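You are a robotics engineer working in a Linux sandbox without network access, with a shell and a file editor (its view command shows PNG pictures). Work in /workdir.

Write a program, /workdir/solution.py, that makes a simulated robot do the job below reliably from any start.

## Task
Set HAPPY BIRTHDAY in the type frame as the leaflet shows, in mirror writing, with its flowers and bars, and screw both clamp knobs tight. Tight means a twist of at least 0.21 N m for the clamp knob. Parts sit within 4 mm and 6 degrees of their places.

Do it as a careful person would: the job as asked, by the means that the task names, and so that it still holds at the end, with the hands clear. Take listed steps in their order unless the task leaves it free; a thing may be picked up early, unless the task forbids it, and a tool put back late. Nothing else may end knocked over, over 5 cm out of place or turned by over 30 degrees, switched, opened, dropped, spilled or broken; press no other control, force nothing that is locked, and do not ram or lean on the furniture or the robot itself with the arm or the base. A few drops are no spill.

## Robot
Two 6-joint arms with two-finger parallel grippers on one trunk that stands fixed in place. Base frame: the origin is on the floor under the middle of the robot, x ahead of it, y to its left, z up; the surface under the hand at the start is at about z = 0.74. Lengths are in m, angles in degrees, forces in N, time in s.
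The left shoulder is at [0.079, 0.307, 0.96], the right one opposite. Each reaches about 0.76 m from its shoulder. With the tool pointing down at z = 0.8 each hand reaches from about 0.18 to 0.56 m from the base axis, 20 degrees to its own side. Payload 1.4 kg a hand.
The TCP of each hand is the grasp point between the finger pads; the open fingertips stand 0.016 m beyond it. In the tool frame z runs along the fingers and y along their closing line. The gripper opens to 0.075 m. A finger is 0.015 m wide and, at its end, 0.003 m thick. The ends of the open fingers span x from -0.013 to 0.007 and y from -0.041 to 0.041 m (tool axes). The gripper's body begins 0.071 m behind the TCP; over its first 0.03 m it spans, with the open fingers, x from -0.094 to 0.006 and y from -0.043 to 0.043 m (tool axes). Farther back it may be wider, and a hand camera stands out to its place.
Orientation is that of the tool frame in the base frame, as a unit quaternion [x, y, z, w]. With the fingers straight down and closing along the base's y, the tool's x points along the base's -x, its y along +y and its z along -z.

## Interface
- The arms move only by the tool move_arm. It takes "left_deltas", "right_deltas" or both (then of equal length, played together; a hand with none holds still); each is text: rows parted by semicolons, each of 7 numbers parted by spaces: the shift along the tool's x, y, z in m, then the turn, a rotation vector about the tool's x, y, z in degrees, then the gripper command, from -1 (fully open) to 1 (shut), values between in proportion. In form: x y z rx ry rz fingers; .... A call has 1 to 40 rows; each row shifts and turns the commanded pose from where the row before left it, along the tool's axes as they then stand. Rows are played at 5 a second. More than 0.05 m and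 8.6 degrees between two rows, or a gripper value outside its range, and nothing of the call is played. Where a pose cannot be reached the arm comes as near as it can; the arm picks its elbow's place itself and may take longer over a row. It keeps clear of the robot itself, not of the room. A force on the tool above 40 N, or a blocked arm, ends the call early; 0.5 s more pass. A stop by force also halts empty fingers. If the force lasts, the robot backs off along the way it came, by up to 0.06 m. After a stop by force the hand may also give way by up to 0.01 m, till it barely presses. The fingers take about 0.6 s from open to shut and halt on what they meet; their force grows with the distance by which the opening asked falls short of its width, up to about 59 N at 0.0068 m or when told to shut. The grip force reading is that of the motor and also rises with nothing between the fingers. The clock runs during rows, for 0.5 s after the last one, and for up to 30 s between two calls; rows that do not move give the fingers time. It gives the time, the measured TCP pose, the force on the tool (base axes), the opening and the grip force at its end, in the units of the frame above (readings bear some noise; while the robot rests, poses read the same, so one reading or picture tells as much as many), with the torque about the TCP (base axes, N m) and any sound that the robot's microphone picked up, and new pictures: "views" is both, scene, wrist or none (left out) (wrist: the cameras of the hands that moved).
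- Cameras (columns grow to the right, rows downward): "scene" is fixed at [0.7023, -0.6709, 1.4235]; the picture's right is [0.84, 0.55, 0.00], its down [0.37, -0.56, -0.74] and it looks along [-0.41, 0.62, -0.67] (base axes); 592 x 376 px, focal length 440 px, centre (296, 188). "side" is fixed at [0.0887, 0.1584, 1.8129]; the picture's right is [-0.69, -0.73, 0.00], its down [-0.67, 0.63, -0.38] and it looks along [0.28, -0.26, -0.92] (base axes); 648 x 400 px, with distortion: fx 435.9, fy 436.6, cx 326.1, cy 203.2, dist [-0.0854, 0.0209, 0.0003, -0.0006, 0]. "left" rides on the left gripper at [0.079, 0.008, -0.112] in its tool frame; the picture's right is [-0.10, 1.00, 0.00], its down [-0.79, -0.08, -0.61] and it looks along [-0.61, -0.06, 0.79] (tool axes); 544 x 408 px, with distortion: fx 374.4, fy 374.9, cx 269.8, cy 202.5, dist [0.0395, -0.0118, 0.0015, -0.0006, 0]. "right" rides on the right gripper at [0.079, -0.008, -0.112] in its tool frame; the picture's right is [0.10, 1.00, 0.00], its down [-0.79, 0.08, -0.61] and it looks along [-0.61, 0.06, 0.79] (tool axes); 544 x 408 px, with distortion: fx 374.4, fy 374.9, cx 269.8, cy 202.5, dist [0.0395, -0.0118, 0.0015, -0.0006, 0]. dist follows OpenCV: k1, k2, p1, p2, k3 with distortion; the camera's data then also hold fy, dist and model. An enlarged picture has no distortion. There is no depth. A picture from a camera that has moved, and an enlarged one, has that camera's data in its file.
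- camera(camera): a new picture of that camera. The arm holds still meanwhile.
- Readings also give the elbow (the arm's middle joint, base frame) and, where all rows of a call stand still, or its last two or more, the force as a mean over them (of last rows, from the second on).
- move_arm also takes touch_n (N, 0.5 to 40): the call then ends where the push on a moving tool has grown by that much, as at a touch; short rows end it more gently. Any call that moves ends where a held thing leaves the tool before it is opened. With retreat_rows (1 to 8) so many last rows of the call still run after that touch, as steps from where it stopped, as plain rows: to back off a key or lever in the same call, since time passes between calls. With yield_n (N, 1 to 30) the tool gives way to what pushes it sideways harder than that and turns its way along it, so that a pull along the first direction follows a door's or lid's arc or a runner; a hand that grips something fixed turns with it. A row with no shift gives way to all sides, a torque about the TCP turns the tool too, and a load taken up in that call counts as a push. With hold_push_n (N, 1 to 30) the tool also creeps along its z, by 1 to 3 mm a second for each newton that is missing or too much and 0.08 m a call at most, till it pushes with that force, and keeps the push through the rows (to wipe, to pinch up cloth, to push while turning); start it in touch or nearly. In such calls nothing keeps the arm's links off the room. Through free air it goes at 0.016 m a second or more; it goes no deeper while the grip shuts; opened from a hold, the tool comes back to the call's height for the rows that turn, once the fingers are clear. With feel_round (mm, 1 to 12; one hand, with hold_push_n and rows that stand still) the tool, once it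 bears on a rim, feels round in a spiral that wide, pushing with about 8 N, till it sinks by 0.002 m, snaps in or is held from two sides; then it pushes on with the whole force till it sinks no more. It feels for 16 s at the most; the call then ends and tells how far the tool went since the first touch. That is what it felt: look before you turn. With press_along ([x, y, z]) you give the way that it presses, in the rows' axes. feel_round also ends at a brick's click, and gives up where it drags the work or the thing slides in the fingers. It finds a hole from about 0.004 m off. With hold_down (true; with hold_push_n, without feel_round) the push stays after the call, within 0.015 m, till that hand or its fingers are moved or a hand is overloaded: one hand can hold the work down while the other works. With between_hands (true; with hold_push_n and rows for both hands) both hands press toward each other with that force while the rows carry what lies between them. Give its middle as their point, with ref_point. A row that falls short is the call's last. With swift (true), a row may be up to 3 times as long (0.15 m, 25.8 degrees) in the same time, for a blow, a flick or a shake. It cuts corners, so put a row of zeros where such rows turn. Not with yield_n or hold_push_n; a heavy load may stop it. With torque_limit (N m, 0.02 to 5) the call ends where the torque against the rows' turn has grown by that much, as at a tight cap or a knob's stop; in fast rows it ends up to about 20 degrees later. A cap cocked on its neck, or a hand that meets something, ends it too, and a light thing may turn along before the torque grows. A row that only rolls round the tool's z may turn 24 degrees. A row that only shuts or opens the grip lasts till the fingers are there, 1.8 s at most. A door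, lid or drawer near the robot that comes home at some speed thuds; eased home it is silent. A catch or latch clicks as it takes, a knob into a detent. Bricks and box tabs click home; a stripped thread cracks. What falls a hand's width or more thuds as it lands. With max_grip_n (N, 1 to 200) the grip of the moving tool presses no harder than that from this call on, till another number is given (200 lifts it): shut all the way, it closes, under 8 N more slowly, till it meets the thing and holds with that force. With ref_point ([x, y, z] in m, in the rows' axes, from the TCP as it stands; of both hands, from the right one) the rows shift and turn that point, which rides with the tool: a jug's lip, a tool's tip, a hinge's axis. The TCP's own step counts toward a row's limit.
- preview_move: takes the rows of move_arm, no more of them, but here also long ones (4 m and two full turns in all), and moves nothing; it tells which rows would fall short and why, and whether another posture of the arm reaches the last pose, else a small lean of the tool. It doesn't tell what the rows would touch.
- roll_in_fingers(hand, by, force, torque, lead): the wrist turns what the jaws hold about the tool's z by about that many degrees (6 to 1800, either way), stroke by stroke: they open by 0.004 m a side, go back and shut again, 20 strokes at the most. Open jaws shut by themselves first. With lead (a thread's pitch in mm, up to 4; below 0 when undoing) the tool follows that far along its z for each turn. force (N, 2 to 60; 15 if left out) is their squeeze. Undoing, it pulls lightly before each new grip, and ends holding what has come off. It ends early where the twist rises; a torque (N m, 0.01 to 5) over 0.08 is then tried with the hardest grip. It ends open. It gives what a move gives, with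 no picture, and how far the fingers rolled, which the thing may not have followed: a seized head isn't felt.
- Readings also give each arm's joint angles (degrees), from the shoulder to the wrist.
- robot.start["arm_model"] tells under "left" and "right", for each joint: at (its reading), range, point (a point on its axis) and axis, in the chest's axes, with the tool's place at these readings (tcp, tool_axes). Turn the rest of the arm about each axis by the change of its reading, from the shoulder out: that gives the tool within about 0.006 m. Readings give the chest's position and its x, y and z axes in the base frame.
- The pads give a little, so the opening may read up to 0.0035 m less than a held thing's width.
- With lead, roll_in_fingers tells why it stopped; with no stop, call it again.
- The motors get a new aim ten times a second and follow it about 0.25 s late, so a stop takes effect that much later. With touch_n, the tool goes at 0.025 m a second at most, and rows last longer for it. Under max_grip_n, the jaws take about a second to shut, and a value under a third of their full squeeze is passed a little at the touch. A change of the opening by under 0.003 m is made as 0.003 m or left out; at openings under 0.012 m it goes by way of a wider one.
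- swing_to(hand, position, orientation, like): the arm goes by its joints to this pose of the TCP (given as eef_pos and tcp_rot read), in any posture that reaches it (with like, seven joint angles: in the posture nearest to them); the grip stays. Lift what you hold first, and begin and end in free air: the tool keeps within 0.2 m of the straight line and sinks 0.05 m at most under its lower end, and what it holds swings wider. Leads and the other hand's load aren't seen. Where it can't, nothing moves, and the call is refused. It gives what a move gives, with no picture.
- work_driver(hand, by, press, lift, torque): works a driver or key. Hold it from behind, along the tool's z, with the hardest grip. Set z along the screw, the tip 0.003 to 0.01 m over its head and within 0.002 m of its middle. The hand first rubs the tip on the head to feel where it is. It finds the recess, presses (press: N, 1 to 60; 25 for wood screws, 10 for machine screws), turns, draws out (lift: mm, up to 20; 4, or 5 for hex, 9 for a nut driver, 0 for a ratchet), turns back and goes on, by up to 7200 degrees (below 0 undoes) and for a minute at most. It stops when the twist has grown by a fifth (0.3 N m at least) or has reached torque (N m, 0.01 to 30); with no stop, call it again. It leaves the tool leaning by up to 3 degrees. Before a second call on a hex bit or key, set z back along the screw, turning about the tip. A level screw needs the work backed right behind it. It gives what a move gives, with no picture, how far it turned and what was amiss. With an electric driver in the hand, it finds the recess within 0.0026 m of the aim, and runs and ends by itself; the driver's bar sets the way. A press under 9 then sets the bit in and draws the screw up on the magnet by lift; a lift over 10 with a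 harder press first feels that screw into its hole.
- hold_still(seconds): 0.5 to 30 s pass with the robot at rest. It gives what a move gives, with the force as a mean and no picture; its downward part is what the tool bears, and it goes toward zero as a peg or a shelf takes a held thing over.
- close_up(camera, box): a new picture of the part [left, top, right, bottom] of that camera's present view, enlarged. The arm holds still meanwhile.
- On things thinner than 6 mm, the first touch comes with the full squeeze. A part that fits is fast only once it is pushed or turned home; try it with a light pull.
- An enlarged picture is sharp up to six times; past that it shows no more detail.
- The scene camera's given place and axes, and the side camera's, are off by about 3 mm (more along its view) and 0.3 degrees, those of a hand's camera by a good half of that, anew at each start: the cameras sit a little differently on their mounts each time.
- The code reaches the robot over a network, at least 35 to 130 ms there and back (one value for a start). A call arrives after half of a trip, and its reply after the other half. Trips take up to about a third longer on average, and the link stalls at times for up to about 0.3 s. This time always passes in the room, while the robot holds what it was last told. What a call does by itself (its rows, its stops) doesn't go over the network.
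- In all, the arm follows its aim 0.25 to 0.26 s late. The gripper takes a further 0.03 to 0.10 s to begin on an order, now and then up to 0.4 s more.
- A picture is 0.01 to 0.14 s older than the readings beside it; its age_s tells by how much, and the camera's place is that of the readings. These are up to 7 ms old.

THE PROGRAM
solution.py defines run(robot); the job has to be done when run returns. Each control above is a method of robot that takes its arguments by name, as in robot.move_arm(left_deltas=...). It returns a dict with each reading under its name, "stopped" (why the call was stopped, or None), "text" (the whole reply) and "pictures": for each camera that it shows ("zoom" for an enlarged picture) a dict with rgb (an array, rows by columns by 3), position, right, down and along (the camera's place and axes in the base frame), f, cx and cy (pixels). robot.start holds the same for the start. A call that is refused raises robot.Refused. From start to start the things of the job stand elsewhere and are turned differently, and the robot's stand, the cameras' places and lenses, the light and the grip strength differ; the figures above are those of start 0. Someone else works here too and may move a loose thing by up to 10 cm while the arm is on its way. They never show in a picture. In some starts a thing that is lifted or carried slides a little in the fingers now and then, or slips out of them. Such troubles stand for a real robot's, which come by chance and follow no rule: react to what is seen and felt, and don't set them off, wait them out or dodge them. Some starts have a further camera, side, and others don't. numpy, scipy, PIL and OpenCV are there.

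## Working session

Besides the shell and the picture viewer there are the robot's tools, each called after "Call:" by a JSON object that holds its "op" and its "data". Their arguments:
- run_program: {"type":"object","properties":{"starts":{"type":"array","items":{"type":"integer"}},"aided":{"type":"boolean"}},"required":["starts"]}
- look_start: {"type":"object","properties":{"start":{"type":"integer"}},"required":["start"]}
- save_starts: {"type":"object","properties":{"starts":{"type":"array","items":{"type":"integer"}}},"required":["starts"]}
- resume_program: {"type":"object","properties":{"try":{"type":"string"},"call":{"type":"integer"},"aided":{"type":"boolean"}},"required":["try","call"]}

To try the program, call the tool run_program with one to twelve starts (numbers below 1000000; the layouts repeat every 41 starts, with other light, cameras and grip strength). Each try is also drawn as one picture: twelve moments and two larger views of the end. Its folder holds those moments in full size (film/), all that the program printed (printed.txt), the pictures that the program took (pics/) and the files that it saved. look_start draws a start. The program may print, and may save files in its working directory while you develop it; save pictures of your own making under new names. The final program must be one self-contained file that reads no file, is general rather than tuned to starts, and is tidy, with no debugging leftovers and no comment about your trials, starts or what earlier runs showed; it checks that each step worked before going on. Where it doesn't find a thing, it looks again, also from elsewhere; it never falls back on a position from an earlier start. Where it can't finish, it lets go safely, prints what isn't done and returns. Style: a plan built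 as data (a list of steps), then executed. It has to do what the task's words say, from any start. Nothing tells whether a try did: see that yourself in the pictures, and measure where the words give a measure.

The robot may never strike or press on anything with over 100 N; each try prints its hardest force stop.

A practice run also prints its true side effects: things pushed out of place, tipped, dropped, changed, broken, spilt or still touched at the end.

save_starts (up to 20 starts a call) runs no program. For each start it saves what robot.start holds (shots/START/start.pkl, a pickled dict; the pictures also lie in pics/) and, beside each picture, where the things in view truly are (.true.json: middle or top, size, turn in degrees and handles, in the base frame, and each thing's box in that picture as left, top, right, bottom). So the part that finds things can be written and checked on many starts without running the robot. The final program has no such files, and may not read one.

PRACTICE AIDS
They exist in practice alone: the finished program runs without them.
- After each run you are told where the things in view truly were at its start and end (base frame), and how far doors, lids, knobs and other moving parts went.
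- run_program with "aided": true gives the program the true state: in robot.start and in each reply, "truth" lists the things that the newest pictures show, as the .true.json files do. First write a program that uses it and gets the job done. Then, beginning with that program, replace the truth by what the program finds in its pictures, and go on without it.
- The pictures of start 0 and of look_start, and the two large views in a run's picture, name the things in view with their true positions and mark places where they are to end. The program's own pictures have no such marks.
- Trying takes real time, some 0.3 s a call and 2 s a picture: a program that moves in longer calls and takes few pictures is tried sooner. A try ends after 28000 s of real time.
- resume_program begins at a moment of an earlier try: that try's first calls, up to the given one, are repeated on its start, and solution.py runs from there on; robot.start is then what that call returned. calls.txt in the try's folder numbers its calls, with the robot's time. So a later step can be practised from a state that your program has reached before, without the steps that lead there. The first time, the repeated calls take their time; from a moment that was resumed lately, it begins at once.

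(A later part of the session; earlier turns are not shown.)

```bash
cd /workdir; cat src/c_vision.py
```

```text
# ---------------------------------------------------------------- pictures

def camera_pose(picture):
    return pose(np.array([picture[axis] for axis in ('right', 'down', 'along')]).T, picture['position'])


class View:
    """A picture without distortion. T is the camera's pose; free marks the pixels that show the room."""

    def __init__(self, picture, hand):
        self.hand, self.rgb, self.f = hand, picture['rgb'], picture['f']
        self.centre = np.array([picture['cx'], picture['cy']]) - 0.5
        self.size = self.rgb.shape[1::-1]
        self.free = np.ones(self.rgb.shape[:2], np.uint8)
        if picture.get('dist') is not None:
            square = np.array([[self.f, 0, self.centre[0]], [0, self.f, self.centre[1]], [0, 0, 1]])
            lens = square.copy()
            lens[1, 1] = picture['fy']
            maps = cv2.initUndistortRectifyMap(lens, np.array(picture['dist'], float), None, square, self.size, cv2.CV_32FC1)
            self.rgb = cv2.remap(self.rgb, *maps, cv2.INTER_CUBIC, borderMode=cv2.BORDER_REPLICATE)
            self.free = cv2.remap(self.free, *maps, cv2.INTER_NEAREST)
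        self.T = self.colour = self.tone = self.things = None

    @property
    def eye(self):
        return self.T[:3, 3]

    def balance(self, grey):
        """Express the colours in terms of the table's."""
        self.colour = cv2.GaussianBlur(self.rgb.astype(np.float32), (0, 0), 0.7) / np.float32(grey)
        self.tone = cv2.transform(self.colour, np.float32([[1, 0, -1], [1 / 3, 1 / 3, 1 / 3]]))

    def pixels(self, points):
        c = apply(inv(self.T), points)
        return self.centre + self.f * c[..., :2] / np.maximum(c[..., 2:], 1e-3)

    def on_plane(self, pixels, z):
        rays = np.c_[(pixels - self.centre) / self.f, np.ones(len(pixels))] @ self.T[:3, :3].T
        return self.eye + rays * ((z - self.eye[2]) / np.minimum(rays[:, 2], -1e-3))[:, None]

    @staticmethod
    def sample(image, pixels):
        n = pixels.size // 2
        maps = np.resize(np.clip(pixels, -9, 3e4).astype(np.float32), (n // 256 + 1, 256, 2))
        return cv2.remap(image, maps, None, cv2.INTER_LINEAR).reshape(maps.size // 2, -1)[:n].reshape(pixels.shape[:-1] + image.shape[2:])

    def shows(self, points):
        return self.sample(self.free, self.pixels(points)) > 0

    def detail(self, points):
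        """Pixels to the millimetre on a level surface at these points, in the worse direction."""
        sight = self.eye - points
        return self.f * MM * sight[..., 2] / (sight ** 2).sum(-1)

    def cover(self, corners):
        cv2.fillConvexPoly(self.free, cv2.convexHull(np.clip(self.pixels(corners), -1e4, 1e4).astype(np.int32)), 0)

    def from_above(self, z, step, least_detail):
        """The plane at height z as a map (rows along x): its points, their colours, and where it is seen."""
        coarse = grid(*[np.arange(a, b, 0.01) for a, b in WORK_AREA.T], [z])
        coarse = coarse[self.shows(coarse) & (self.detail(coarse) > least_detail)]
        if len(coarse) < 4:
            return None
        xs, ys = [np.arange(a - 0.02, b + 0.02, step) for a, b in zip(coarse.min(0)[:2], coarse.max(0))]
        points = grid(xs, ys, [z]).reshape(len(xs), len(ys), 3)
        pixels = self.pixels(points)
        blur = 0.4 * step / MM * np.median(self.detail(coarse))
        return points, self.sample(cv2.GaussianBlur(self.colour, (0, 0), blur), pixels), self.sample(self.free, pixels) > 0


@dataclass
class Fit:
    """A pose found from edges. For a small nudge d its cost is d.info.d - 2 pull.d.

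    shown is the share of the edges, or of the letter's, that lay in view, and share that of these which were found;
    telling is the same for the edges that tell most: a block's letter, or those across a bar.
    """
    T: np.ndarray
    info: np.ndarray
    pull: np.ndarray
    shown: float
    share: float
    telling: float
    count: int


LEGIBLE = np.sin(35 * DEG)


def seen_edges(view, shape, T, others):
    """The shape's edge points that the view shows (points, strides, outward directions, looks), and their share."""
    E, eye = shape.edges, apply(inv(T), view.eye)
    sight = unit(eye - E[:, :3])
    a, b = (sight * E[:, 6:9]).sum(1), (sight * E[:, 9:12]).sum(1)
    near = np.minimum(a, b)
    look = np.where(near <= 0, E[:, 12], np.where(near > 0.15, E[:, 13], NONE))
    look[(look == INK) & (unit(eye - shape.middle)[2] < LEGIBLE)] = NONE
    keep = np.flatnonzero((np.maximum(a, b) > 0) & (look != NONE))
    keep = keep[~shape.solids.hide(E[keep, :3], eye, -0.2 * MM)]
    points = apply(T, E[keep, :3])
    shown = view.shows(points) & ~others.hide(points, view.eye, 1.5 * MM)
    share, keep = max(shown.mean(), shown[look[keep] == INK].sum() / max((look[keep] == INK).sum(), 12)), keep[shown]
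    return E[keep, :3], E[keep, 3:6], E[keep, 6:9] + E[keep, 9:12], look[keep], share


def edge_profiles(view, edges, T, reach):
    """Edge strength across each edge point, the edges' normals, and pixels moved for a nudge of T."""
    R = T[:3, :3]
    arms, strides, outward, look = edges[0] @ R.T, edges[1] @ R.T, edges[2] @ R.T, edges[3][:, None]
    points = arms + T[:3, 3]
    at = view.pixels(points)
    along = view.pixels(points + strides / 2) - view.pixels(points - strides / 2)
    normal = unit(along[:, ::-1] * [1, -1] + 1e-9)
    normal *= np.where(((view.pixels(points + 1e-4 * outward) - at) * normal).sum(1) < 0, -1, 1)[:, None]
    lanes = at[:, None] + np.array([-.3, -.1, .1, .3])[:, None] * along[:, None]
    spots = lanes[:, :, None] + np.arange(-reach - 1, reach + 2)[:, None] * normal[:, None, None]
    tone, free = view.sample(view.tone, spots).mean(1), view.sample(view.free, spots).min(1)
    warm, light = np.moveaxis(tone[:, 2:] - tone[:, :-2], -1, 0)
    strength = np.where(look == WARM, -3 * warm, np.where(look == INK, light, np.hypot(light, 2 * warm)))
    strength = np.maximum(strength, 0) / np.maximum(tone[..., 1].mean(1, keepdims=True), 0.15) * free[:, 2:] * free[:, :-2]
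    c = apply(inv(view.T), points)
    rate = (view.f / c[:, 2:] * np.c_[normal, -(normal * c[:, :2]).sum(1) / c[:, 2]]) @ view.T[:3, :3].T
    return strength, normal, np.c_[rate, np.cross(arms, rate)]


def nearest_peaks(strength, expected, width):
    reach = strength.shape[1] // 2
    a, b, c = strength[:, :-2], strength[:, 1:-1], strength[:, 2:]
    places = np.arange(1 - reach, reach) + 0.5 * (a - c) / np.minimum(a - 2 * b + c, -1e-6)
    trust = ((b >= c) & (b > a) & (a > 0) & (c > 0)) * b / (b + 0.12) * np.exp(-0.5 * ((places - expected[:, None]) / width) ** 2)
    best = np.arange(len(strength)), trust.argmax(1)
    return np.where(trust[best] > 0, places[best], 0), trust[best]


def fit_edges(view, shape, T, doubt, play, others):
    """Slide a shape onto the picture's edges from T, whose covariance is doubt, seeking as far as play."""
    stiffness, moved = np.linalg.inv(doubt), np.zeros(6)
    first = int(np.clip(2 + play * view.f / np.linalg.norm(apply(T, shape.middle) - view.eye), 5, 24))
    for reach, widths in ((first, (first / 4 + 1, 3, 2)), (6, (2, 1.5)), (4, (1.5, 1.2))):
        edges = seen_edges(view, shape, T, others)
        if len(edges[0]) < 12:
            return None
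        strength, normal, J = edge_profiles(view, edges, T, reach)
        expected = np.zeros(len(J))
        if not moved.any():
            slides = grid(*[np.arange(1 - reach, reach)] * 2)
            slides = slides[np.hypot(*slides.T) < reach]
            hits = (strength / (strength + 0.12))[np.arange(len(J)), np.rint(slides @ normal.T).astype(int) + reach]
            expected = normal @ slides[(hits.mean(1) - 0.05 * (slides ** 2).sum(1) / reach ** 2).argmax()]
        for width in widths:
            found, trust = nearest_peaks(strength, expected, width)
            info = J.T @ (J * trust[:, None]) / 2
            d = np.linalg.solve(info + stiffness, J.T @ (trust * found) / 2 - stiffness @ moved)
            expected = J @ d
        T, moved = nudge(T, d), moved + d
    good = (trust > 0.2) & (abs(found - expected) < 1.2)
    ink = edges[3] == INK
    share = min(part.mean() for part in (good, good[ink], good[~ink]) if len(part) >= 12)
    telling = good[ink if shape.letter else abs(unit(edges[1])[:, 0]) < 0.5]
    return Fit(T, info, J.T @ (trust * (found - expected)) / 2, edges[4], share, telling.sum() / max(len(telling), 20), good.sum())


# ---------------------------------------------------------------- finding things in a picture

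CELL, PATCH, TURNS = 1.25 * MM, 32, 36


def glyph_templates():
    """For each letter and turn: the ink's pattern and the block's top, as flat pictures."""
    patterns, tops = [], []
    for kind, k in itertools.product(WIDTH, range(TURNS)):
        R, pair = rot(2 * np.pi * k / TURNS * Z)[:2, :2], []
        for loops in (glyph(kind), [rectangle(WIDTH[kind], DEPTH)]):
            fine = np.zeros((4 * PATCH, 4 * PATCH), np.float32)
            cv2.fillPoly(fine, [np.rint((p @ R.T)[:, ::-1] / CELL * 4 + 2 * PATCH - 0.5).astype(np.int32) for p in loops], 1)
            pair.append(cv2.GaussianBlur(cv2.resize(fine, (PATCH, PATCH), interpolation=cv2.INTER_AREA), (0, 0), 0.5).ravel())
        ink, top = pair
        pattern = top * ((ink * top).sum() / top.sum() - ink)
        patterns.append(pattern / np.sqrt((pattern ** 2 / np.maximum(top, 1e-6)).sum()))
        tops.append(top)
    return np.array(patterns).T, np.array(tops).T


PATTERNS, TOPS = glyph_templates()


def summits(image, level, apart):
    best = cv2.dilate(image, np.ones((apart, apart), np.uint8))
    cells = np.argwhere((image == best) & (image > level))
    return cells[np.argsort(-image[tuple(cells.T)])][:40]


def tints(colour):
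    """Brightness, and how much of the colour is redness and yellowness."""
    red, green, blue = np.moveaxis(colour, -1, 0)
    light = (red + green + blue) / 3
    return light, (red - green) / (light + 0.1), (green - blue) / (light + 0.1)


def find_small_things(view, wanted):
    """Guesses at blocks and knobs: for each spot, a list of (score, kind, pose), best first."""
    above = view.from_above(TABLE + WOOD + 1.5 * MM, CELL, 0.45)
    if above is None:
        return []
    points, colour, seen = above
    light, red, yellow = tints(colour)
    ink = cv2.GaussianBlur(np.clip(np.minimum(red - yellow, red), 0, 0.25) * seen * (light < 1.1), (0, 0), 5)
    brass = cv2.GaussianBlur(np.clip(yellow - 0.3, 0, 0.3) * seen, (0, 0), 6)
    guesses = []
    for cell in summits(brass, 0.12, 21):
        x, y, _ = view.on_plane(view.pixels(points[tuple(cell)][None]), TABLE + 0.6 * KNOB_TOP)[0]
        if wanted(points[tuple(cell)]):
            guesses.append([(0.75, 'knob', flat(x, y, 0))])
    slack = 5
    padded = np.pad(np.log(colour[..., 1] + 0.1), PATCH // 2 + slack, 'edge')
    for i, j in summits(ink, 0.03, 13):
        if not wanted(points[i, j]):
            continue
        window = padded[i:i + PATCH + 2 * slack, j:j + PATCH + 2 * slack]
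        patches = np.lib.stride_tricks.sliding_window_view(window, (PATCH, PATCH)).reshape(-1, PATCH ** 2)
        scatter = patches ** 2 @ TOPS - (patches @ TOPS) ** 2 / TOPS.sum(0)
        scores = (patches @ PATTERNS / np.sqrt(scatter + 0.01 * TOPS.sum(0))).T.reshape(len(WIDTH), TURNS, 2 * slack + 1, -1)
        options = []
        for kind, table in zip(WIDTH, scores):
            k, a, b = np.unravel_index(table.argmax(), table.shape)
            x, y = points[i, j, :2] + (np.array([a, b]) - slack - 0.5) * CELL
            options.append((table.max(), kind, flat(x, y, 2 * np.pi * k / TURNS)))
        guesses.append(sorted(options, key=lambda option: -option[0])[:3])
    return sorted(guesses, key=lambda options: -options[0][0])


def find_rectangles(view, z, outlines, turns, warm, wanted):
    """Poses at which rectangles of these sizes about one centre best match the edges at height z."""
    step = 2 * MM
    above = view.from_above(TABLE + z, step, 0.4)
    if above is None:
        return []
    points, colour, seen = above
    light, red, yellow = tints(colour)
    image = 2 * red if warm else np.dstack([np.log(light + 0.1), 2 * (red + yellow)])
    seen = cv2.erode((seen & wanted(points.reshape(-1, 3)).reshape(seen.shape)).astype(np.uint8), np.ones((3, 3)))
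    slopes = [(cv2.Sobel(image, -1, 1 - axis, axis, scale=0.25).T * seen.T).T for axis in (1, 0)]
    n, peaks = int(np.hypot(*seen.shape)), []
    for yaw in turns:
        R = rot(yaw * Z)[:2, :2]
        origin = np.array(seen.shape) / 2 - R @ [n / 2, n / 2]
        warp = np.c_[R[::-1, ::-1], origin[::-1]]
        score = 0
        for axis in (0, 1):
            across = cv2.warpAffine(slopes[0] * np.float32(R[0, axis]) + slopes[1] * np.float32(R[1, axis]), warp, (n, n),
                                    flags=cv2.INTER_LINEAR | cv2.WARP_INVERSE_MAP)
            across = cv2.blur(across, (7, 1) if axis == 0 else (1, 7))
            for size, sign in itertools.product(outlines, (-1, 1)):
                edge = np.maximum(sign * across, 0) if warm else np.hypot(across[..., 0], across[..., 1])
                span = round(size[1 - axis] / step) | 1
                side = cv2.blur(edge / (edge + 0.1), (span, 1) if axis == 0 else (1, span))
                score = score + np.roll(np.sqrt(size[1 - axis] * (side + 1e-3)), sign * round(size[axis] / 2 / step), axis)
        for cell in summits(score.astype(np.float32), 0.6 * score.max(), 25)[:6]:
            peaks.append((score[tuple(cell)], flat(*(points[0, 0, :2] + (R @ cell + origin) * step), yaw)))
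    kept = []
    for _, T in sorted(peaks, key=lambda peak: -peak[0]):
        if len(kept) < 8 and all(np.linalg.norm(T[:3, 3] - K[:3, 3]) > 0.02 for K in kept):
            kept.append(T)
    return kept


def find_leaflet(view, frame):
    """The match and pose of the leaflet's foot, sought behind the frame by its pattern of drawings."""
    spots = grid(np.arange(8, 420, 14), np.arange(36, 297, 14))
    shade = np.zeros(len(spots))
    panels = [(18 + 100 * c, 52 + 88 * r, 102 + 100 * c, 114 + 88 * r, 0.5) for r, c in itertools.product(range(3), range(4))][:9]
    for left, top, right, bottom, dark in panels + [(15, 44, 104, 107, 1), (132, 212, 237, 288, 1), (290, 218, 373, 286, 1)]:
        shade[((spots > (left, top)) & (spots < (right, bottom))).all(1)] = dark
    up = LEAFLET[1] - spots[:, 1] * MM
    sheet = np.c_[up * np.sin(LEAFLET_LEAN), LEAFLET[0] / 2 - spots[:, 0] * MM, 0.006 + up * np.cos(LEAFLET_LEAN)]
    light = cv2.GaussianBlur(view.tone[..., 1], (0, 0), 5 * MM * view.f / np.linalg.norm(view.eye - frame[:3, 3]))
    best = (0.0, flat(frame[0, 3] + 0.22, frame[1, 3], 0))
    for scale in (1, 0.25):
        centre = best[1]
        slides = grid(np.arange(-8, 9) * 0.01 * scale, np.arange(-12, 13) * 0.012 * scale, [0])
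        for yaw in np.arange(-6, 7) * 2.5 * DEG * scale:
            T = nudge(centre, np.r_[0, 0, 0, yaw * Z])
            pixels = view.pixels(apply(T, sheet) + slides[:, None])
            seen = view.sample(view.free, pixels).astype(np.float32)
            a, b = [seen * (v - ((seen * v).sum(1) / (seen.sum(1) + 1))[:, None]) for v in (view.sample(light, pixels), -shade)]
            match = (a * b).sum(1) / np.sqrt((a * a).sum(1) * (b * b).sum(1) + 1e-6) * seen.mean(1) ** 0.3
            if match.max() > best[0]:
                best = (match.max(), shift(slides[match.argmax()]) @ T)
    return best


# ---------------------------------------------------------------- finding a thing that lies anyhow

BARE, IRON, STEEL, MAPLE, INKED, CHERRY, BRASS = range(7)
MATERIAL = {'frame': IRON, 'clamp': STEEL, 'bar': CHERRY, 'knob': BRASS, **dict.fromkeys(WIDTH, MAPLE)}
# For each material: the means and scatters of its log brightness, redness and yellowness.
COLOURS = np.float32([[0, 0, 0, .22, .012, .015], [-.55, .03, -.03, .45, .02, .035], [-.1, .04, 0, .35, .025, .05],
                      [-.35, .18, .2, .35, .035, .045], [-1, .28, 0, .3, .06, .055], [-.65, .41, .21, .3, .06, .045],
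                      [-.65, .31, .54, .45, .08, .1]])


def sketch(view, kind, T):
    """The materials that a thing at T shows: a patch of the picture, and the slices where it lies."""
    shape = SHAPES[kind]
    groups = shape.hulls + shape.letter
    pixels = np.clip(view.pixels(apply(T, np.vstack(groups))), -3e3, 3e3)
    low, high = [np.clip(p, 0, view.size).astype(int) for p in (pixels.min(0), pixels.max(0) + 2)]
    patch = np.zeros((high - low)[::-1], np.uint8)
    groups = np.split(np.rint(4 * (pixels - low)).astype(np.int32), np.cumsum([len(g) for g in groups])[:-1])
    n, half = len(shape.hulls), len(shape.letter) // 2
    layers = [([cv2.convexHull(g)], MATERIAL[kind]) for g in groups[:n]] + [(groups[n:n + half], INKED), (groups[n + half:], INKED)]
    for loops, material in layers[::1 if (view.eye - T[:3, 3]) @ T[:3, 2] > WOOD else -1]:
        if loops and patch.size:
            cv2.fillPoly(patch, loops, material, shift=2)
    return patch, (slice(low[1], high[1]), slice(low[0], high[0]))


class Witness:
    """A view, and for each pixel and material, how much better that explains its colour than the known things do."""

    def __init__(self, view, things, easel):
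        self.view, self.room = view, Solids.join(thing.solids for thing in things)
        light, red, yellow = tints(view.colour)
        misfit = (((np.dstack([np.log(light + 0.05), red, yellow])[:, :, None] - COLOURS[:, :3]) / COLOURS[:, 3:]) ** 2).sum(-1)
        odds = (1 + misfit / 5) ** -4 / COLOURS[:, 3:].prod(1)
        self.chance = odds / odds.sum(-1, keepdims=True)
        expected = np.zeros(light.shape, np.uint8)
        for thing in sorted(things, key=lambda t: (t.kind != 'frame', -np.linalg.norm(t.middle - view.eye))):
            patch, where = sketch(view, thing.kind, thing.T)
            expected[where] = np.where(patch > 0, patch, expected[where])
        self.expected = expected[..., None] == np.arange(len(COLOURS))
        self.easel = easel

    def signs(self, kind, points):
        """How much of the picture round each point has the thing's colours with nothing known to account for them; nan if unseen."""
        view, materials = self.view, [MATERIAL[kind]] + [INKED] * (kind in WIDTH)
        near = cv2.dilate(self.expected[..., materials].astype(np.uint8), np.ones((5, 5))).reshape(*view.free.shape, -1)
        odd = cv2.GaussianBlur((self.chance[..., materials] * (1 - near)).sum(-1) * view.free, (0, 0), 5 * MM * view.f / (view.eye[2] - TABLE))
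        beyond = view.on_plane(view.pixels(points), TABLE)
        shown = view.shows(points) & (view.detail(points) > 0.5) & ~self.easel.hide(beyond, view.eye, 0.008)
        return np.where(shown, view.sample(odd, view.pixels(points)), np.nan)

    def gains(self, centre, radius):
        """What each material would gain at each pixel, per unit of area, for a thing of this size about centre."""
        view = self.view
        pixels = grid(*[np.arange(0, n, 2) for n in view.size[::-1]])[:, ::-1]
        points = view.on_plane(pixels, centre[2] + 4 * MM)
        clear = np.linalg.norm(points - centre, axis=1) < 2 * radius + 0.04
        clear[clear] = ~self.room.hide(points[clear], view.eye, -MM) & ~self.easel.hide(points[clear], view.eye, 0)
        clear = cv2.resize(clear.reshape(-1, view.size[0] // 2).astype(np.uint8), view.size) * view.free
        gains = (self.chance - (self.chance * self.expected).sum(-1, keepdims=True)) * clear[..., None] * (np.arange(len(COLOURS)) != BARE)
        return cv2.GaussianBlur(np.float32(gains * (np.linalg.norm(view.eye - centre) / view.f) ** 2), (0, 0), 0.8)


def climb(score, T, middle, steps):
    """Nudge a pose about its middle by ever smaller steps while that raises its score."""
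    best = score(T)
    for size in (1, 0.5, 0.25, 0.12):
        before = -np.inf
        while best > before:
            before = best
            for step in [*steps, *-steps]:
                trial = nudge(T @ shift(middle), size * step) @ shift(-middle)
                best, T = max((best, T), (score(trial), trial), key=lambda entry: entry[0])
    return best, T


def check_edges(witnesses, kind, T, freedom):
    """Slide a pose onto the edges in all the views; return the share of the edges that were found, and the pose."""
    shape, shares = SHAPES[kind], [0]
    for play in (7, 4, 2):
        doubt = spread(play / 2, play / 2 * MM / shape.radius / DEG) * np.maximum(freedom, 0.5 / play)
        fits = [fit_edges(w.view, shape, T, np.diag(doubt ** 2), play * MM, w.room) for w in witnesses]
        fits = [fit for fit in fits if fit is not None and fit.shown > 0.3]
        if fits:
            info = sum(fit.info * fit.share for fit in fits) + np.diag(np.maximum(doubt * freedom, 1e-6) ** -2)
            T = nudge(T, np.linalg.solve(info, sum(fit.info @ offset(T, fit.T) * fit.share for fit in fits)))
            shares = [fit.share for fit in fits]
    return sum(shares) / max(len(shares), 3), T


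def find_pose(witnesses, kind, centre, floor):
    """The pose near centre that best explains the views and whether the thing lies flat on the floor in it; None if none does."""
    shape, room = SHAPES[kind], witnesses[-1].room
    room = Solids(body for body in room.bodies if (body @ [*centre, 1]).max() < 2 * shape.radius + 0.02)
    gains, rim = [w.gains(centre, shape.radius) for w in witnesses], np.vstack([shape.edges[::5, :3], shape.middle])

    def score(T):
        points = apply(T, rim)
        sunk = max(0, -room.gap(points).min() - MM, TABLE - points[:, 2].min())
        patches = [(gain, *sketch(w.view, kind, T)) for w, gain in zip(witnesses, gains)]
        return np.mean([np.take_along_axis(gain[where], patch[..., None], 2).sum() for gain, patch, where in patches]) - 3 * sunk ** 2

    def climbed(poses, n, freedom):
        """The n best of these poses, each moved to where it is better still."""
        steps = np.diag(spread(4, min(14, 6 * MM / shape.radius / DEG)))[freedom > 0]
        return [climb(score, T, shape.middle, np.vstack([steps, *[[*T[:3, 0] * 0.02, 0, 0, 0]] * (kind in LONG)]))[1]
                for T in sorted(poses, key=score, reverse=True)[:n]]

    sliding, free, yaws = np.array([1, 1, 0, 0, 0, 1]), np.ones(6), np.arange(0, 360, 8 if kind in LONG else 20) * DEG
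    poses = [T for _, R in attitudes(kind) for T in climbed([flat(*centre[:2], yaw, floor) @ lying(kind, R) for yaw in yaws], 3, sliding)]
    options = [(*check_edges(witnesses, kind, T, sliding), True) for T in poses]
    if room.gap(centre[None])[0] < shape.radius + 5 * MM:
        poses = climbed([pose(R, centre - R @ shape.middle) for R in Rotation.random(600, random_state=0).as_matrix()], 8, free) + climbed(poses, 3, free)
        best = max(poses, key=score) @ shift(shape.middle)
        poses += climbed([best @ pose(R) @ shift(-shape.middle) for R in Rotation.create_group('O').as_matrix()], 5, free)
        options += [(*check_edges(witnesses, kind, T, free), False) for T in poses]
    options = [(score(T), share, T, lies_flat) for share, T, lies_flat in options if lies_flat or room.gap(apply(T, rim)).min() < 4 * MM]
    most = max(max(option[0] for option in options), 1e-4)
    options = [(share + 0.3 * gain / most + 0.05 * lies_flat, T, lies_flat) for gain, share, T, lies_flat in options if share > 0.58 and gain > 0]
    find_pose.note = sorted([(round(o[0], 2), o[2], o[1][2, :3].round(1).tolist()) for o in options], reverse=True)[:5], round(most * 1e6)
    return max(options, key=lambda option: option[0])[1:] if options else None
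```

```bash
cd /workdir; cat src/d_world.py
```

```text
# ---------------------------------------------------------------- what is where

MOUNT, ZERO, FLEX, LASH, LENS, LOCAL = range(6)
ARM_DOUBT = np.array([spread(3, 1), np.array([1.5, 1.5, 2, 2.5, 2.5, 3]) * DEG, np.array([0, .06, .06, .3, .3, .3]) * DEG,
                      np.full(6, 0.05 * DEG), spread(1.7, 0.2), np.full(6, 0.08 * DEG)])
PLAY = np.array([0.17, 0.05, 0.04, 0.09, 0.1, 0.07]) * DEG
LYING_FLAT = np.r_[20 * MM, 20 * MM, 0.15 * MM, 0.15 * DEG, 0.15 * DEG, 30 * DEG]
ROWS = ('*HAPPY*', 'BIRTHDAY')
STOCK = Counter(''.join(ROWS), bar=2, clamp=1, knob=2)
LEAST_SHARE = {'frame': 0.45, 'clamp': 0.55, 'bar': 0.65, 'knob': 0.5, **dict.fromkeys(WIDTH, 0.6)}
WEIGHT = {'bar': 0.3, 'knob': 0.5, 'clamp': 1.5}
GATE, TABLE_FRONT = 35, 0.235


@dataclass(eq=False)
class Thing:
    kind: str
    T: np.ndarray
    merit: float = 0.0
    missed: int = 0
    placed: bool = False
    place: np.ndarray = None
    failures: tuple = ()

    @property
    def sure(self):
        return self.placed or (self.merit > LEAST_SHARE[self.kind] + 0.08 and not self.missed)

    @property
    def shape(self):
        return SHAPES[self.kind]

    @property
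    def middle(self):
        return apply(self.T, self.shape.middle)

    @property
    def solids(self):
        return self.shape.solids.at(self.T)


def likenesses(kind, T, near):
    """Of the poses in which a thing at T looks the same, the one most like near."""
    if kind == 'knob':
        return T @ turn(heading(inv(T) @ near) * Z)
    return T @ turn(np.pi * Z) if kind in TWO_WAYS and T[:3, 0] @ near[:3, 0] < 0 else T


def convincing(kind, fit, least_shown, hemmed_in=False):
    """Whether a fit shows the thing. Among other wood, a block shows little but its letter."""
    return (fit is not None and (fit.share > LEAST_SHARE[kind] or (hemmed_in and kind in WIDTH and fit.telling > 0.72))
            and fit.shown > least_shown and fit.count >= 15)


class World:
    """A Kalman filter over the poses of the things and the errors of the arms and their cameras."""

    def __init__(self):
        self.cov, self.slots, self.errors = np.zeros((0, 0)), {}, {}
        self.things, self.frame, self.easel, self.grey, self.joints = [], None, Solids([]), {}, {}
        self.frame_guess, self.found_at, self.held, self.paper = None, [], dict.fromkeys(SIDE), np.zeros((0, 3))
        for hand in SIDE:
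            self.errors[hand] = np.zeros((6, 6))
            self.errors[hand][LASH] = PLAY
            self.renew(hand, ARM_DOUBT.ravel())

    def renew(self, key, doubt):
        """Forget how sure the filter was about key."""
        if key not in self.slots:
            self.slots[key] = len(self.cov) + np.arange(len(doubt))
            self.cov = np.pad(self.cov, (0, len(doubt)))
        i = self.slots[key]
        self.cov[i], self.cov[:, i] = 0, 0
        self.cov[i, i] = doubt ** 2

    def add(self, thing, doubt=LYING_FLAT):
        if thing not in self.things:
            self.things.append(thing)
        self.renew(thing, doubt)
        return thing

    def remove(self, thing):
        if thing not in self.things:
            return
        self.things.remove(thing)
        gone = self.slots.pop(thing)
        self.cov = np.delete(np.delete(self.cov, gone, 0), gone, 1)
        self.slots = {key: i - 6 * (i[0] > gone[0]) for key, i in self.slots.items()}

    def loosen(self, thing, mm, degrees):
        i = self.slots[thing][[0, 1, 5]]
        self.cov[i, i] += np.array([mm * MM, mm * MM, degrees * DEG]) ** 2

    def loose(self, kind):
        return [thing for thing in self.things if thing.kind == kind and thing.sure and not thing.placed]

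    def lacking(self):
        return STOCK - Counter(thing.kind for thing in [*self.things, *self.held.values()] if thing and thing.sure)

    def in_frame(self, T):
        return inv(self.frame.T) @ T

    def load(self, hand):
        return WEIGHT.get(self.held[hand].kind, 0.1) if self.held[hand] else 0.0

    def solids(self, without=(), near=None, within=0.0):
        return Solids.join([self.easel] + [thing.solids for thing in self.things if thing not in without and (
            near is None or np.linalg.norm(thing.T[:2, 3] - near[:2]) < within + thing.shape.radius)])

    @property
    def cruise(self):
        """The height at which the hand and its load pass over everything on the table."""
        return max([TABLE + STUD_TOP] + [apply(thing.T, thing.shape.corners)[:, 2].max() for thing in self.things]) + 14 * MM

    def floor(self, p):
        inside = self.frame is not None and (abs(apply(inv(self.frame.T), p)[:2]) < INSIDE).all()
        return TABLE + BED * inside

    # The arms as they truly stand.

    def note_joints(self, hand, q, lash):
        if hand in self.joints:
            moved = abs(q - self.joints[hand][0])
            keep = np.exp(-moved.max() / (15 * DEG)) * np.where(moved > 0.15 * DEG, 0.85, 0.99)
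            i = self.slots[hand].reshape(6, 6)[LOCAL]
            self.errors[hand][LOCAL] *= keep
            self.cov[i] *= keep[:, None]
            self.cov[:, i] *= keep
            self.cov[i, i] += ARM_DOUBT[LOCAL] ** 2 * (1 - keep ** 2)
        self.joints[hand] = q, lash

    def mount(self, hand):
        return nudge(shift(shoulder(hand)), self.errors[hand][MOUNT]) @ shift(-shoulder(hand))

    def bends(self, hand, q, lash):
        e = self.errors[hand]
        return e[ZERO] + e[FLEX] * weight_torques(hand, q, self.load(hand)) - e[LASH] * lash + e[LOCAL]

    def angles(self, hand):
        q, lash = self.joints[hand]
        return q + self.bends(hand, q, lash)

    def tool(self, hand):
        return self.mount(hand) @ fk(hand, self.angles(hand))

    def angles_for(self, hand, T):
        return ik(hand, inv(self.mount(hand)) @ T)

    def strain(self, hand, T):
        q = self.angles_for(hand, T)
        read = q - self.errors[hand][ZERO]
        gap = stand_gap(fk(hand, read))
        cost = strain(read) + (np.maximum(0, 0.025 - gap) / 0.007) ** 2
        return np.where((q[..., 2] > BEND + 12 * DEG) & (gap > 0.004), cost, np.inf)

    def lens(self, hand):
        return nudge(HAND_CAMERA[hand], self.errors[hand][LENS])

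    def aim(self, view):
        """Give the view its camera's pose; return how that pose depends on the filter's state."""
        hand = view.hand
        tool, (q, lash) = self.tool(hand), self.joints[hand]
        view.T = tool @ self.lens(hand)
        J = carry(view.eye - tool[:3, 3]) @ jacobian(hand, self.angles(hand))
        return np.hstack([carry(view.eye - shoulder(hand)), J, J * weight_torques(hand, q, self.load(hand)), -J * lash,
                          np.kron(np.eye(2), tool[:3, :3]), J])

    # Learning from pictures.

    def relation(self, view, thing):
        """State indices, their effect on the pose in which the view sees the thing, and that pose's covariance."""
        J = self.aim(view)
        J = np.hstack([np.eye(6), -carry(thing.T[:3, 3] - view.eye) @ J])
        i = np.r_[self.slots[thing], self.slots[view.hand]]
        return i, J, J @ self.cov[np.ix_(i, i)] @ J.T

    def absorb(self, view, thing, fit):
        """Take a fit in, unless it disagrees with what is known."""
        i, J, S = self.relation(view, thing)
        sight, rough = thing.middle - view.eye, {'knob': 3, 'clamp': 2}.get(thing.kind, 1)
        noise = np.diag(spread(0.15 * rough, 0.15 * rough * MM / thing.shape.radius / DEG) ** 2)
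        noise[:3, :3] += np.outer(sight, sight) * (0.15 * rough * MM / thing.shape.radius) ** 2
        r = offset(thing.T, likenesses(thing.kind, fit.T, thing.T))
        r = r + np.linalg.solve(fit.info + np.diag(spread(100, 60) ** -2), fit.pull)
        gain = np.linalg.solve(np.eye(6) + fit.info @ (S + noise), fit.info)
        if r @ gain @ r > GATE:
            return False
        cross = self.cov[:, i] @ J.T
        step = cross @ gain @ r
        self.cov -= cross @ ((gain + gain.T) / 2) @ cross.T
        for key, slot in self.slots.items():
            if isinstance(key, Thing):
                key.T = nudge(key.T, step[slot])
            else:
                self.errors[key] += step[slot].reshape(self.errors[key].shape)
        self.aim(view)
        thing.missed = 0
        if thing.kind not in WIDTH or unit(view.eye - thing.middle)[2] > LEGIBLE:
            thing.merit = max(thing.merit, fit.share * fit.shown * min(1, 0.4 + 0.6 * view.detail(thing.middle)))
        return True

    def balance(self, view):
        """Balance a view's colours on the bare table."""
        pixels = grid(*[np.linspace(4, n - 5, 40) for n in view.size])
        points = view.on_plane(pixels, TABLE)
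        bare = ((points[:, :2] > (0.28, -0.5)) & (points[:, :2] < (0.7, 0.5))).all(1) & (view.sample(view.free, pixels) > 0)
        bare[bare] = ~self.solids().hide(points[bare], view.eye, 5 * MM)
        if bare.sum() > 60 or view.hand not in self.grey:
            self.grey[view.hand] = np.median(view.sample(view.rgb, pixels[bare] if bare.any() else pixels), 0) + 1.0
        view.balance(self.grey[view.hand])

    def around(self, T, kind, without):
        return self.solids(without, T[:3, 3], SHAPES[kind].radius + 0.06)

    def track(self, view, thing, most_play):
        """Fit a known thing near where it is expected; return whether it was there."""
        far = view.detail(thing.middle) < 0.4 and np.linalg.norm(thing.middle - view.eye) > 0.23
        if far or view.shows(apply(thing.T, thing.shape.edges[:, :3])).sum() < 30:
            return False
        S = self.relation(view, thing)[2]
        play = 2.5 * np.sqrt(S.diagonal()[:3].max() + S[5, 5] * thing.shape.radius ** 2)
        if play > most_play:
            return False
        fit = fit_edges(view, thing.shape, thing.T, 2 * S + np.diag(spread(0.4, 0.3 * MM / thing.shape.radius / DEG) ** 2), play,
                        self.around(thing.T, thing.kind, [thing]))
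        least_shown = (0.25 if play < 5 * MM else 0.5) * (0.4 if thing.shape.radius > 0.05 else 1)
        return convincing(thing.kind, fit, least_shown, thing.placed) and self.absorb(view, thing, fit)

    def track_loosely(self, view, things, slots, doubt):
        """The things that can be tracked with this much more doubt about part of the state, which is kept only if there are any."""
        before = self.cov.copy()
        self.cov[slots, slots] += doubt ** 2
        found = {thing for thing in things if self.track(view, thing, 25 * MM)}
        self.cov = self.cov if found else before
        return found

    def fit_freely(self, view, thing):
        """The pose in which the view shows a thing if it need not lie flat; None if it is not there."""
        tilt = min(10 * DEG, 4 * MM / thing.shape.radius)
        doubt = self.relation(view, thing)[2] + np.diag(np.r_[2 * MM, 2 * MM, 4 * MM, tilt, tilt, tilt / 2] ** 2)
        fit = fit_edges(view, thing.shape, thing.T, doubt, 8 * MM, self.around(thing.T, thing.kind, [thing]))
        return fit.T if convincing(thing.kind, fit, 0.3, thing.placed) else None

    def fit_guess(self, view, kind, T, aimed, rivals):
        """Fit a guess that was made for the table's height, with the camera thought to be at aimed."""
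        top = SHAPES[kind].corners[:, 2].max()
        T = view.T @ inv(aimed) @ T
        pixel = view.pixels(apply(T, top * Z)[None])
        floor = self.floor(view.on_plane(pixel, TABLE + BED + top)[0])
        T = flat(*view.on_plane(pixel, floor + top)[0, :2], heading(T), floor)
        play = 4 * MM if kind in WIDTH else 9 * MM
        probe = self.add(Thing(kind, T), np.r_[play / 2, play / 2, LYING_FLAT[2:5], 4 * DEG])
        S = self.relation(view, probe)[2]
        self.remove(probe)
        fit = fit_edges(view, SHAPES[kind], T, S + np.diag(spread(0.5, 0.5) ** 2), play, self.around(T, kind, rivals))
        if fit is not None and kind in LONG:
            fit.share = min(fit.share, fit.telling + 0.1)
        return fit

    def take_guess(self, view, options, aimed, seen, only_known):
        """Fit the best of these (score, kind, pose) guesses at one spot, and match it with a known thing or add it."""
        spot = (view.T @ inv(aimed) @ options[0][2])[:3, 3]
        rivals = [t for t in self.things if t is not self.frame and np.linalg.norm(t.T[:2, 3] - spot[:2]) < 0.018]
        if any(t in seen for t in rivals):
            return
        fits = [(score, kind, self.fit_guess(view, kind, T, aimed, rivals)) for score, kind, T in options
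                if score > max(0.66, options[0][0] - 0.1)]
        fits = [(score + fit.share, kind, fit) for score, kind, fit in fits if convincing(kind, fit, 0.85 if kind in WIDTH else 0.5 if kind in LONG else 0.7)]
        if not fits:
            return
        _, kind, fit = max(fits, key=lambda entry: entry[0])
        spot = fit.T[:3, 3]
        known = [t for t in self.things if t.kind == kind and t not in seen and np.linalg.norm(t.T[:3, 3] - spot) < 0.08]
        thing = next((t for t in sorted(known, key=lambda t: np.linalg.norm(t.T[:3, 3] - spot)) if self.absorb(view, t, fit)), None)
        if thing is None:
            if only_known or (kind in WIDTH and unit(view.eye - spot)[2] < LEGIBLE + 0.05):
                return
            if any(t.placed or (t.kind != kind and t.merit > fit.share and not t.missed) for t in rivals):
                return
            thing = self.add(Thing(kind, flat(*spot[:2], heading(fit.T), self.floor(spot))))
            if not self.absorb(view, thing, fit):
                return self.remove(thing)
            for rival in rivals:
                self.remove(rival)
        seen.add(thing)

    def find_bars(self, view, kind, seen):
        size, aimed = BAR if kind == 'bar' else CLAMP, view.T

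        def wanted(points):
            return ~self.easel.hide(points, view.eye, 0.01) & (self.frame.solids.gap(points - 0.01 * Z) > 0.002)

        for T in find_rectangles(view, 0.7 * size[2], [size[:2]], np.arange(0, 180, 3) * DEG, kind == 'bar', wanted):
            top = apply(T, grid(np.linspace(-0.07, 0.07, 15), [-0.003, 0.003], [0.7 * size[2]]))
            shown = top[view.shows(top) & ~self.easel.hide(top, view.eye, 0.01)]
            if len(shown) < 14 or Solids.join(t.solids for t in self.things if t in seen or t.placed).gap(top).min() < 0:
                continue
            _, red, yellow = tints(view.sample(view.colour, view.pixels(shown)))
            on_table = top[:, 0].min() > self.frame.T[0, 3] - TABLE_FRONT
            if on_table and np.mean(red > 0.2 if kind == 'bar' else (red < 0.2) & (yellow < 0.25)) > 0.8:
                self.take_guess(view, [(0.7, kind, T @ shift(x * MM * X)) for x in (0, -15, 15, -30, 30, -45, 45)], aimed, seen, False)

    def find_frame(self, view):
        """Seek the frame. Its parallel edges also fit a rail's width off, so it is taken only once it wins clearly."""
        def fits(guesses):
            found = [fit_edges(view, SHAPES['frame'], T, np.diag(spread(6, 2) ** 2), 7 * MM, Solids([])) for T in guesses]
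            return sorted((fit for fit in found if fit is not None and fit.shown > 0.45), key=lambda fit: -fit.share)

        outlines, turns = [2 * INSIDE, 2 * (INSIDE + RAIL)], np.arange(-15, 16, 2.5) * DEG
        found = fits(find_rectangles(view, RAIL_TOP, outlines, turns, False, lambda p: abs(p[:, 1]) < 0.4)[:3])
        found = found and fits(found[0].T @ shift(d * RAIL) for d in grid([-1, 0, 1], [-1, 0, 1], [0]))
        if found and found[0].share > 0.6:
            best = found[0]
            self.frame_guess = flat(*best.T[:2, 3], heading(best.T))
            rivals = [fit.share for fit in found if np.linalg.norm(offset(fit.T, best.T)[:2]) > RAIL / 2]
            if best.shown > 0.5 and best.share > 0.14 + max(rivals + [0.62]):
                self.frame = self.add(Thing('frame', self.frame_guess, placed=True))
                if not self.absorb(view, self.frame, best):
                    self.frame = self.remove(self.frame)

    def observe(self, view):
        """Learn from a balanced view; return the things that it showed."""
        seen = set()

        def track_all(most_play):
            for thing in sorted(self.things, key=lambda t: (t is not self.frame, -view.detail(t.middle))):
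                if thing not in seen and self.track(view, thing, most_play):
                    seen.add(thing)

        def wanted(point):
            known = Solids.join(t.solids for t in self.things if t in seen or t.placed)
            return not self.easel.hide(point[None], view.eye, 0.015)[0] and known.gap(point[None] - 0.008 * Z)[0] > 0.002

        track_all(10 * MM)
        if not seen:
            seen |= self.track_loosely(view, self.things, self.slots[view.hand].reshape(6, 6)[LOCAL, 3:5], 0.8 * DEG)
        for only_known in (True, False, False)[len(seen) > 1:]:
            aimed = view.T
            for options in find_small_things(view, wanted):
                self.take_guess(view, options, aimed, seen, only_known)
            track_all(25 * MM)
            if not only_known and np.linalg.norm(offset(aimed, view.T)[3:]) < DEG:
                break
        if self.frame is None:
            self.find_frame(view)
        else:
            self.weed(view, seen)
            self.note_paper(view)
        return seen

    def weed(self, view, seen):
        """Seek the things that may have been nudged, note those that are gone, seek the long ones anew, and forget what is not there."""
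        for thing in [t for t in self.things if seen and t not in seen and t.sure and (t.kind in WIDTH or not t.placed)]:
            seen |= self.track_loosely(view, [thing], self.slots[thing][[0, 1, 5]], np.array([1, 1, 0.7 / thing.shape.radius]) * 2.5 * MM)
        for thing in [t for t in self.things if t not in seen and not t.placed]:
            top = apply(thing.T, thing.shape.corners[thing.shape.corners[:, 2] > 0.01] * [1.1, 1.1, 1])
            clear = view.shows(top) & ~self.around(thing.T, thing.kind, [thing]).hide(top, view.eye, 0)
            thing.missed += bool(seen) and clear.mean() > 0.8 and view.detail(thing.middle) > 0.9
        for kind in LONG:
            if kind in self.lacking():
                self.find_bars(view, kind, seen)
        for thing in [t for t in self.things if t.missed > 1 or (not t.sure and STOCK[t.kind] and not self.lacking()[t.kind])]:
            self.remove(thing)

    def note_paper(self, view):
        """Remember the points on the table where the view shows the printed card."""
        above = view.from_above(TABLE, 5 * MM, 0.4)
        if above is not None:
            points, colour, seen = above
            _, red, yellow = tints(colour)
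            points = points[cv2.morphologyEx((seen & (red > 0.06) & (yellow < 0.12)).astype(np.uint8), cv2.MORPH_OPEN, np.ones((7, 7))) > 0]
            points = points[~Solids.join([self.easel, self.frame.solids]).hide(points, view.eye, 0.02)]
            self.paper = np.unique(np.vstack([self.paper, (points / (4 * MM)).round() * 4 * MM]), axis=0)

    def wood(self, view):
        """Points on the table where the view shows wood or brass."""
        above = view.from_above(TABLE, 5 * MM, 0.15)
        if above is None:
            return np.zeros((0, 3))
        points, colour, seen = above
        _, red, yellow = tints(colour)
        warm = (seen & (red + yellow > 0.28) & (yellow > 0.04) & (red > 0.08)).astype(np.uint8)
        wide = cv2.dilate(cv2.morphologyEx(warm, cv2.MORPH_OPEN, np.ones((12, 12))), np.ones((5, 5)))
        points = points[cv2.erode(warm, np.ones((2, 2))) > wide]
        return points[~self.easel.hide(points, view.eye, 0.02)]

    def strays(self, sightings):
        """Of the wood seen from each eye, the points that no sure thing accounts for; and the places of the unsure things."""
        known = Solids.join(thing.solids for thing in self.things if thing.sure)
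        return np.vstack([points[~known.hide(points, eye, 0.024 * (eye[2] - TABLE))] for eye, points in sightings]
                         + [apply(t.T, t.shape.corners) for t in self.things if not t.sure and self.lacking()[t.kind]])
```

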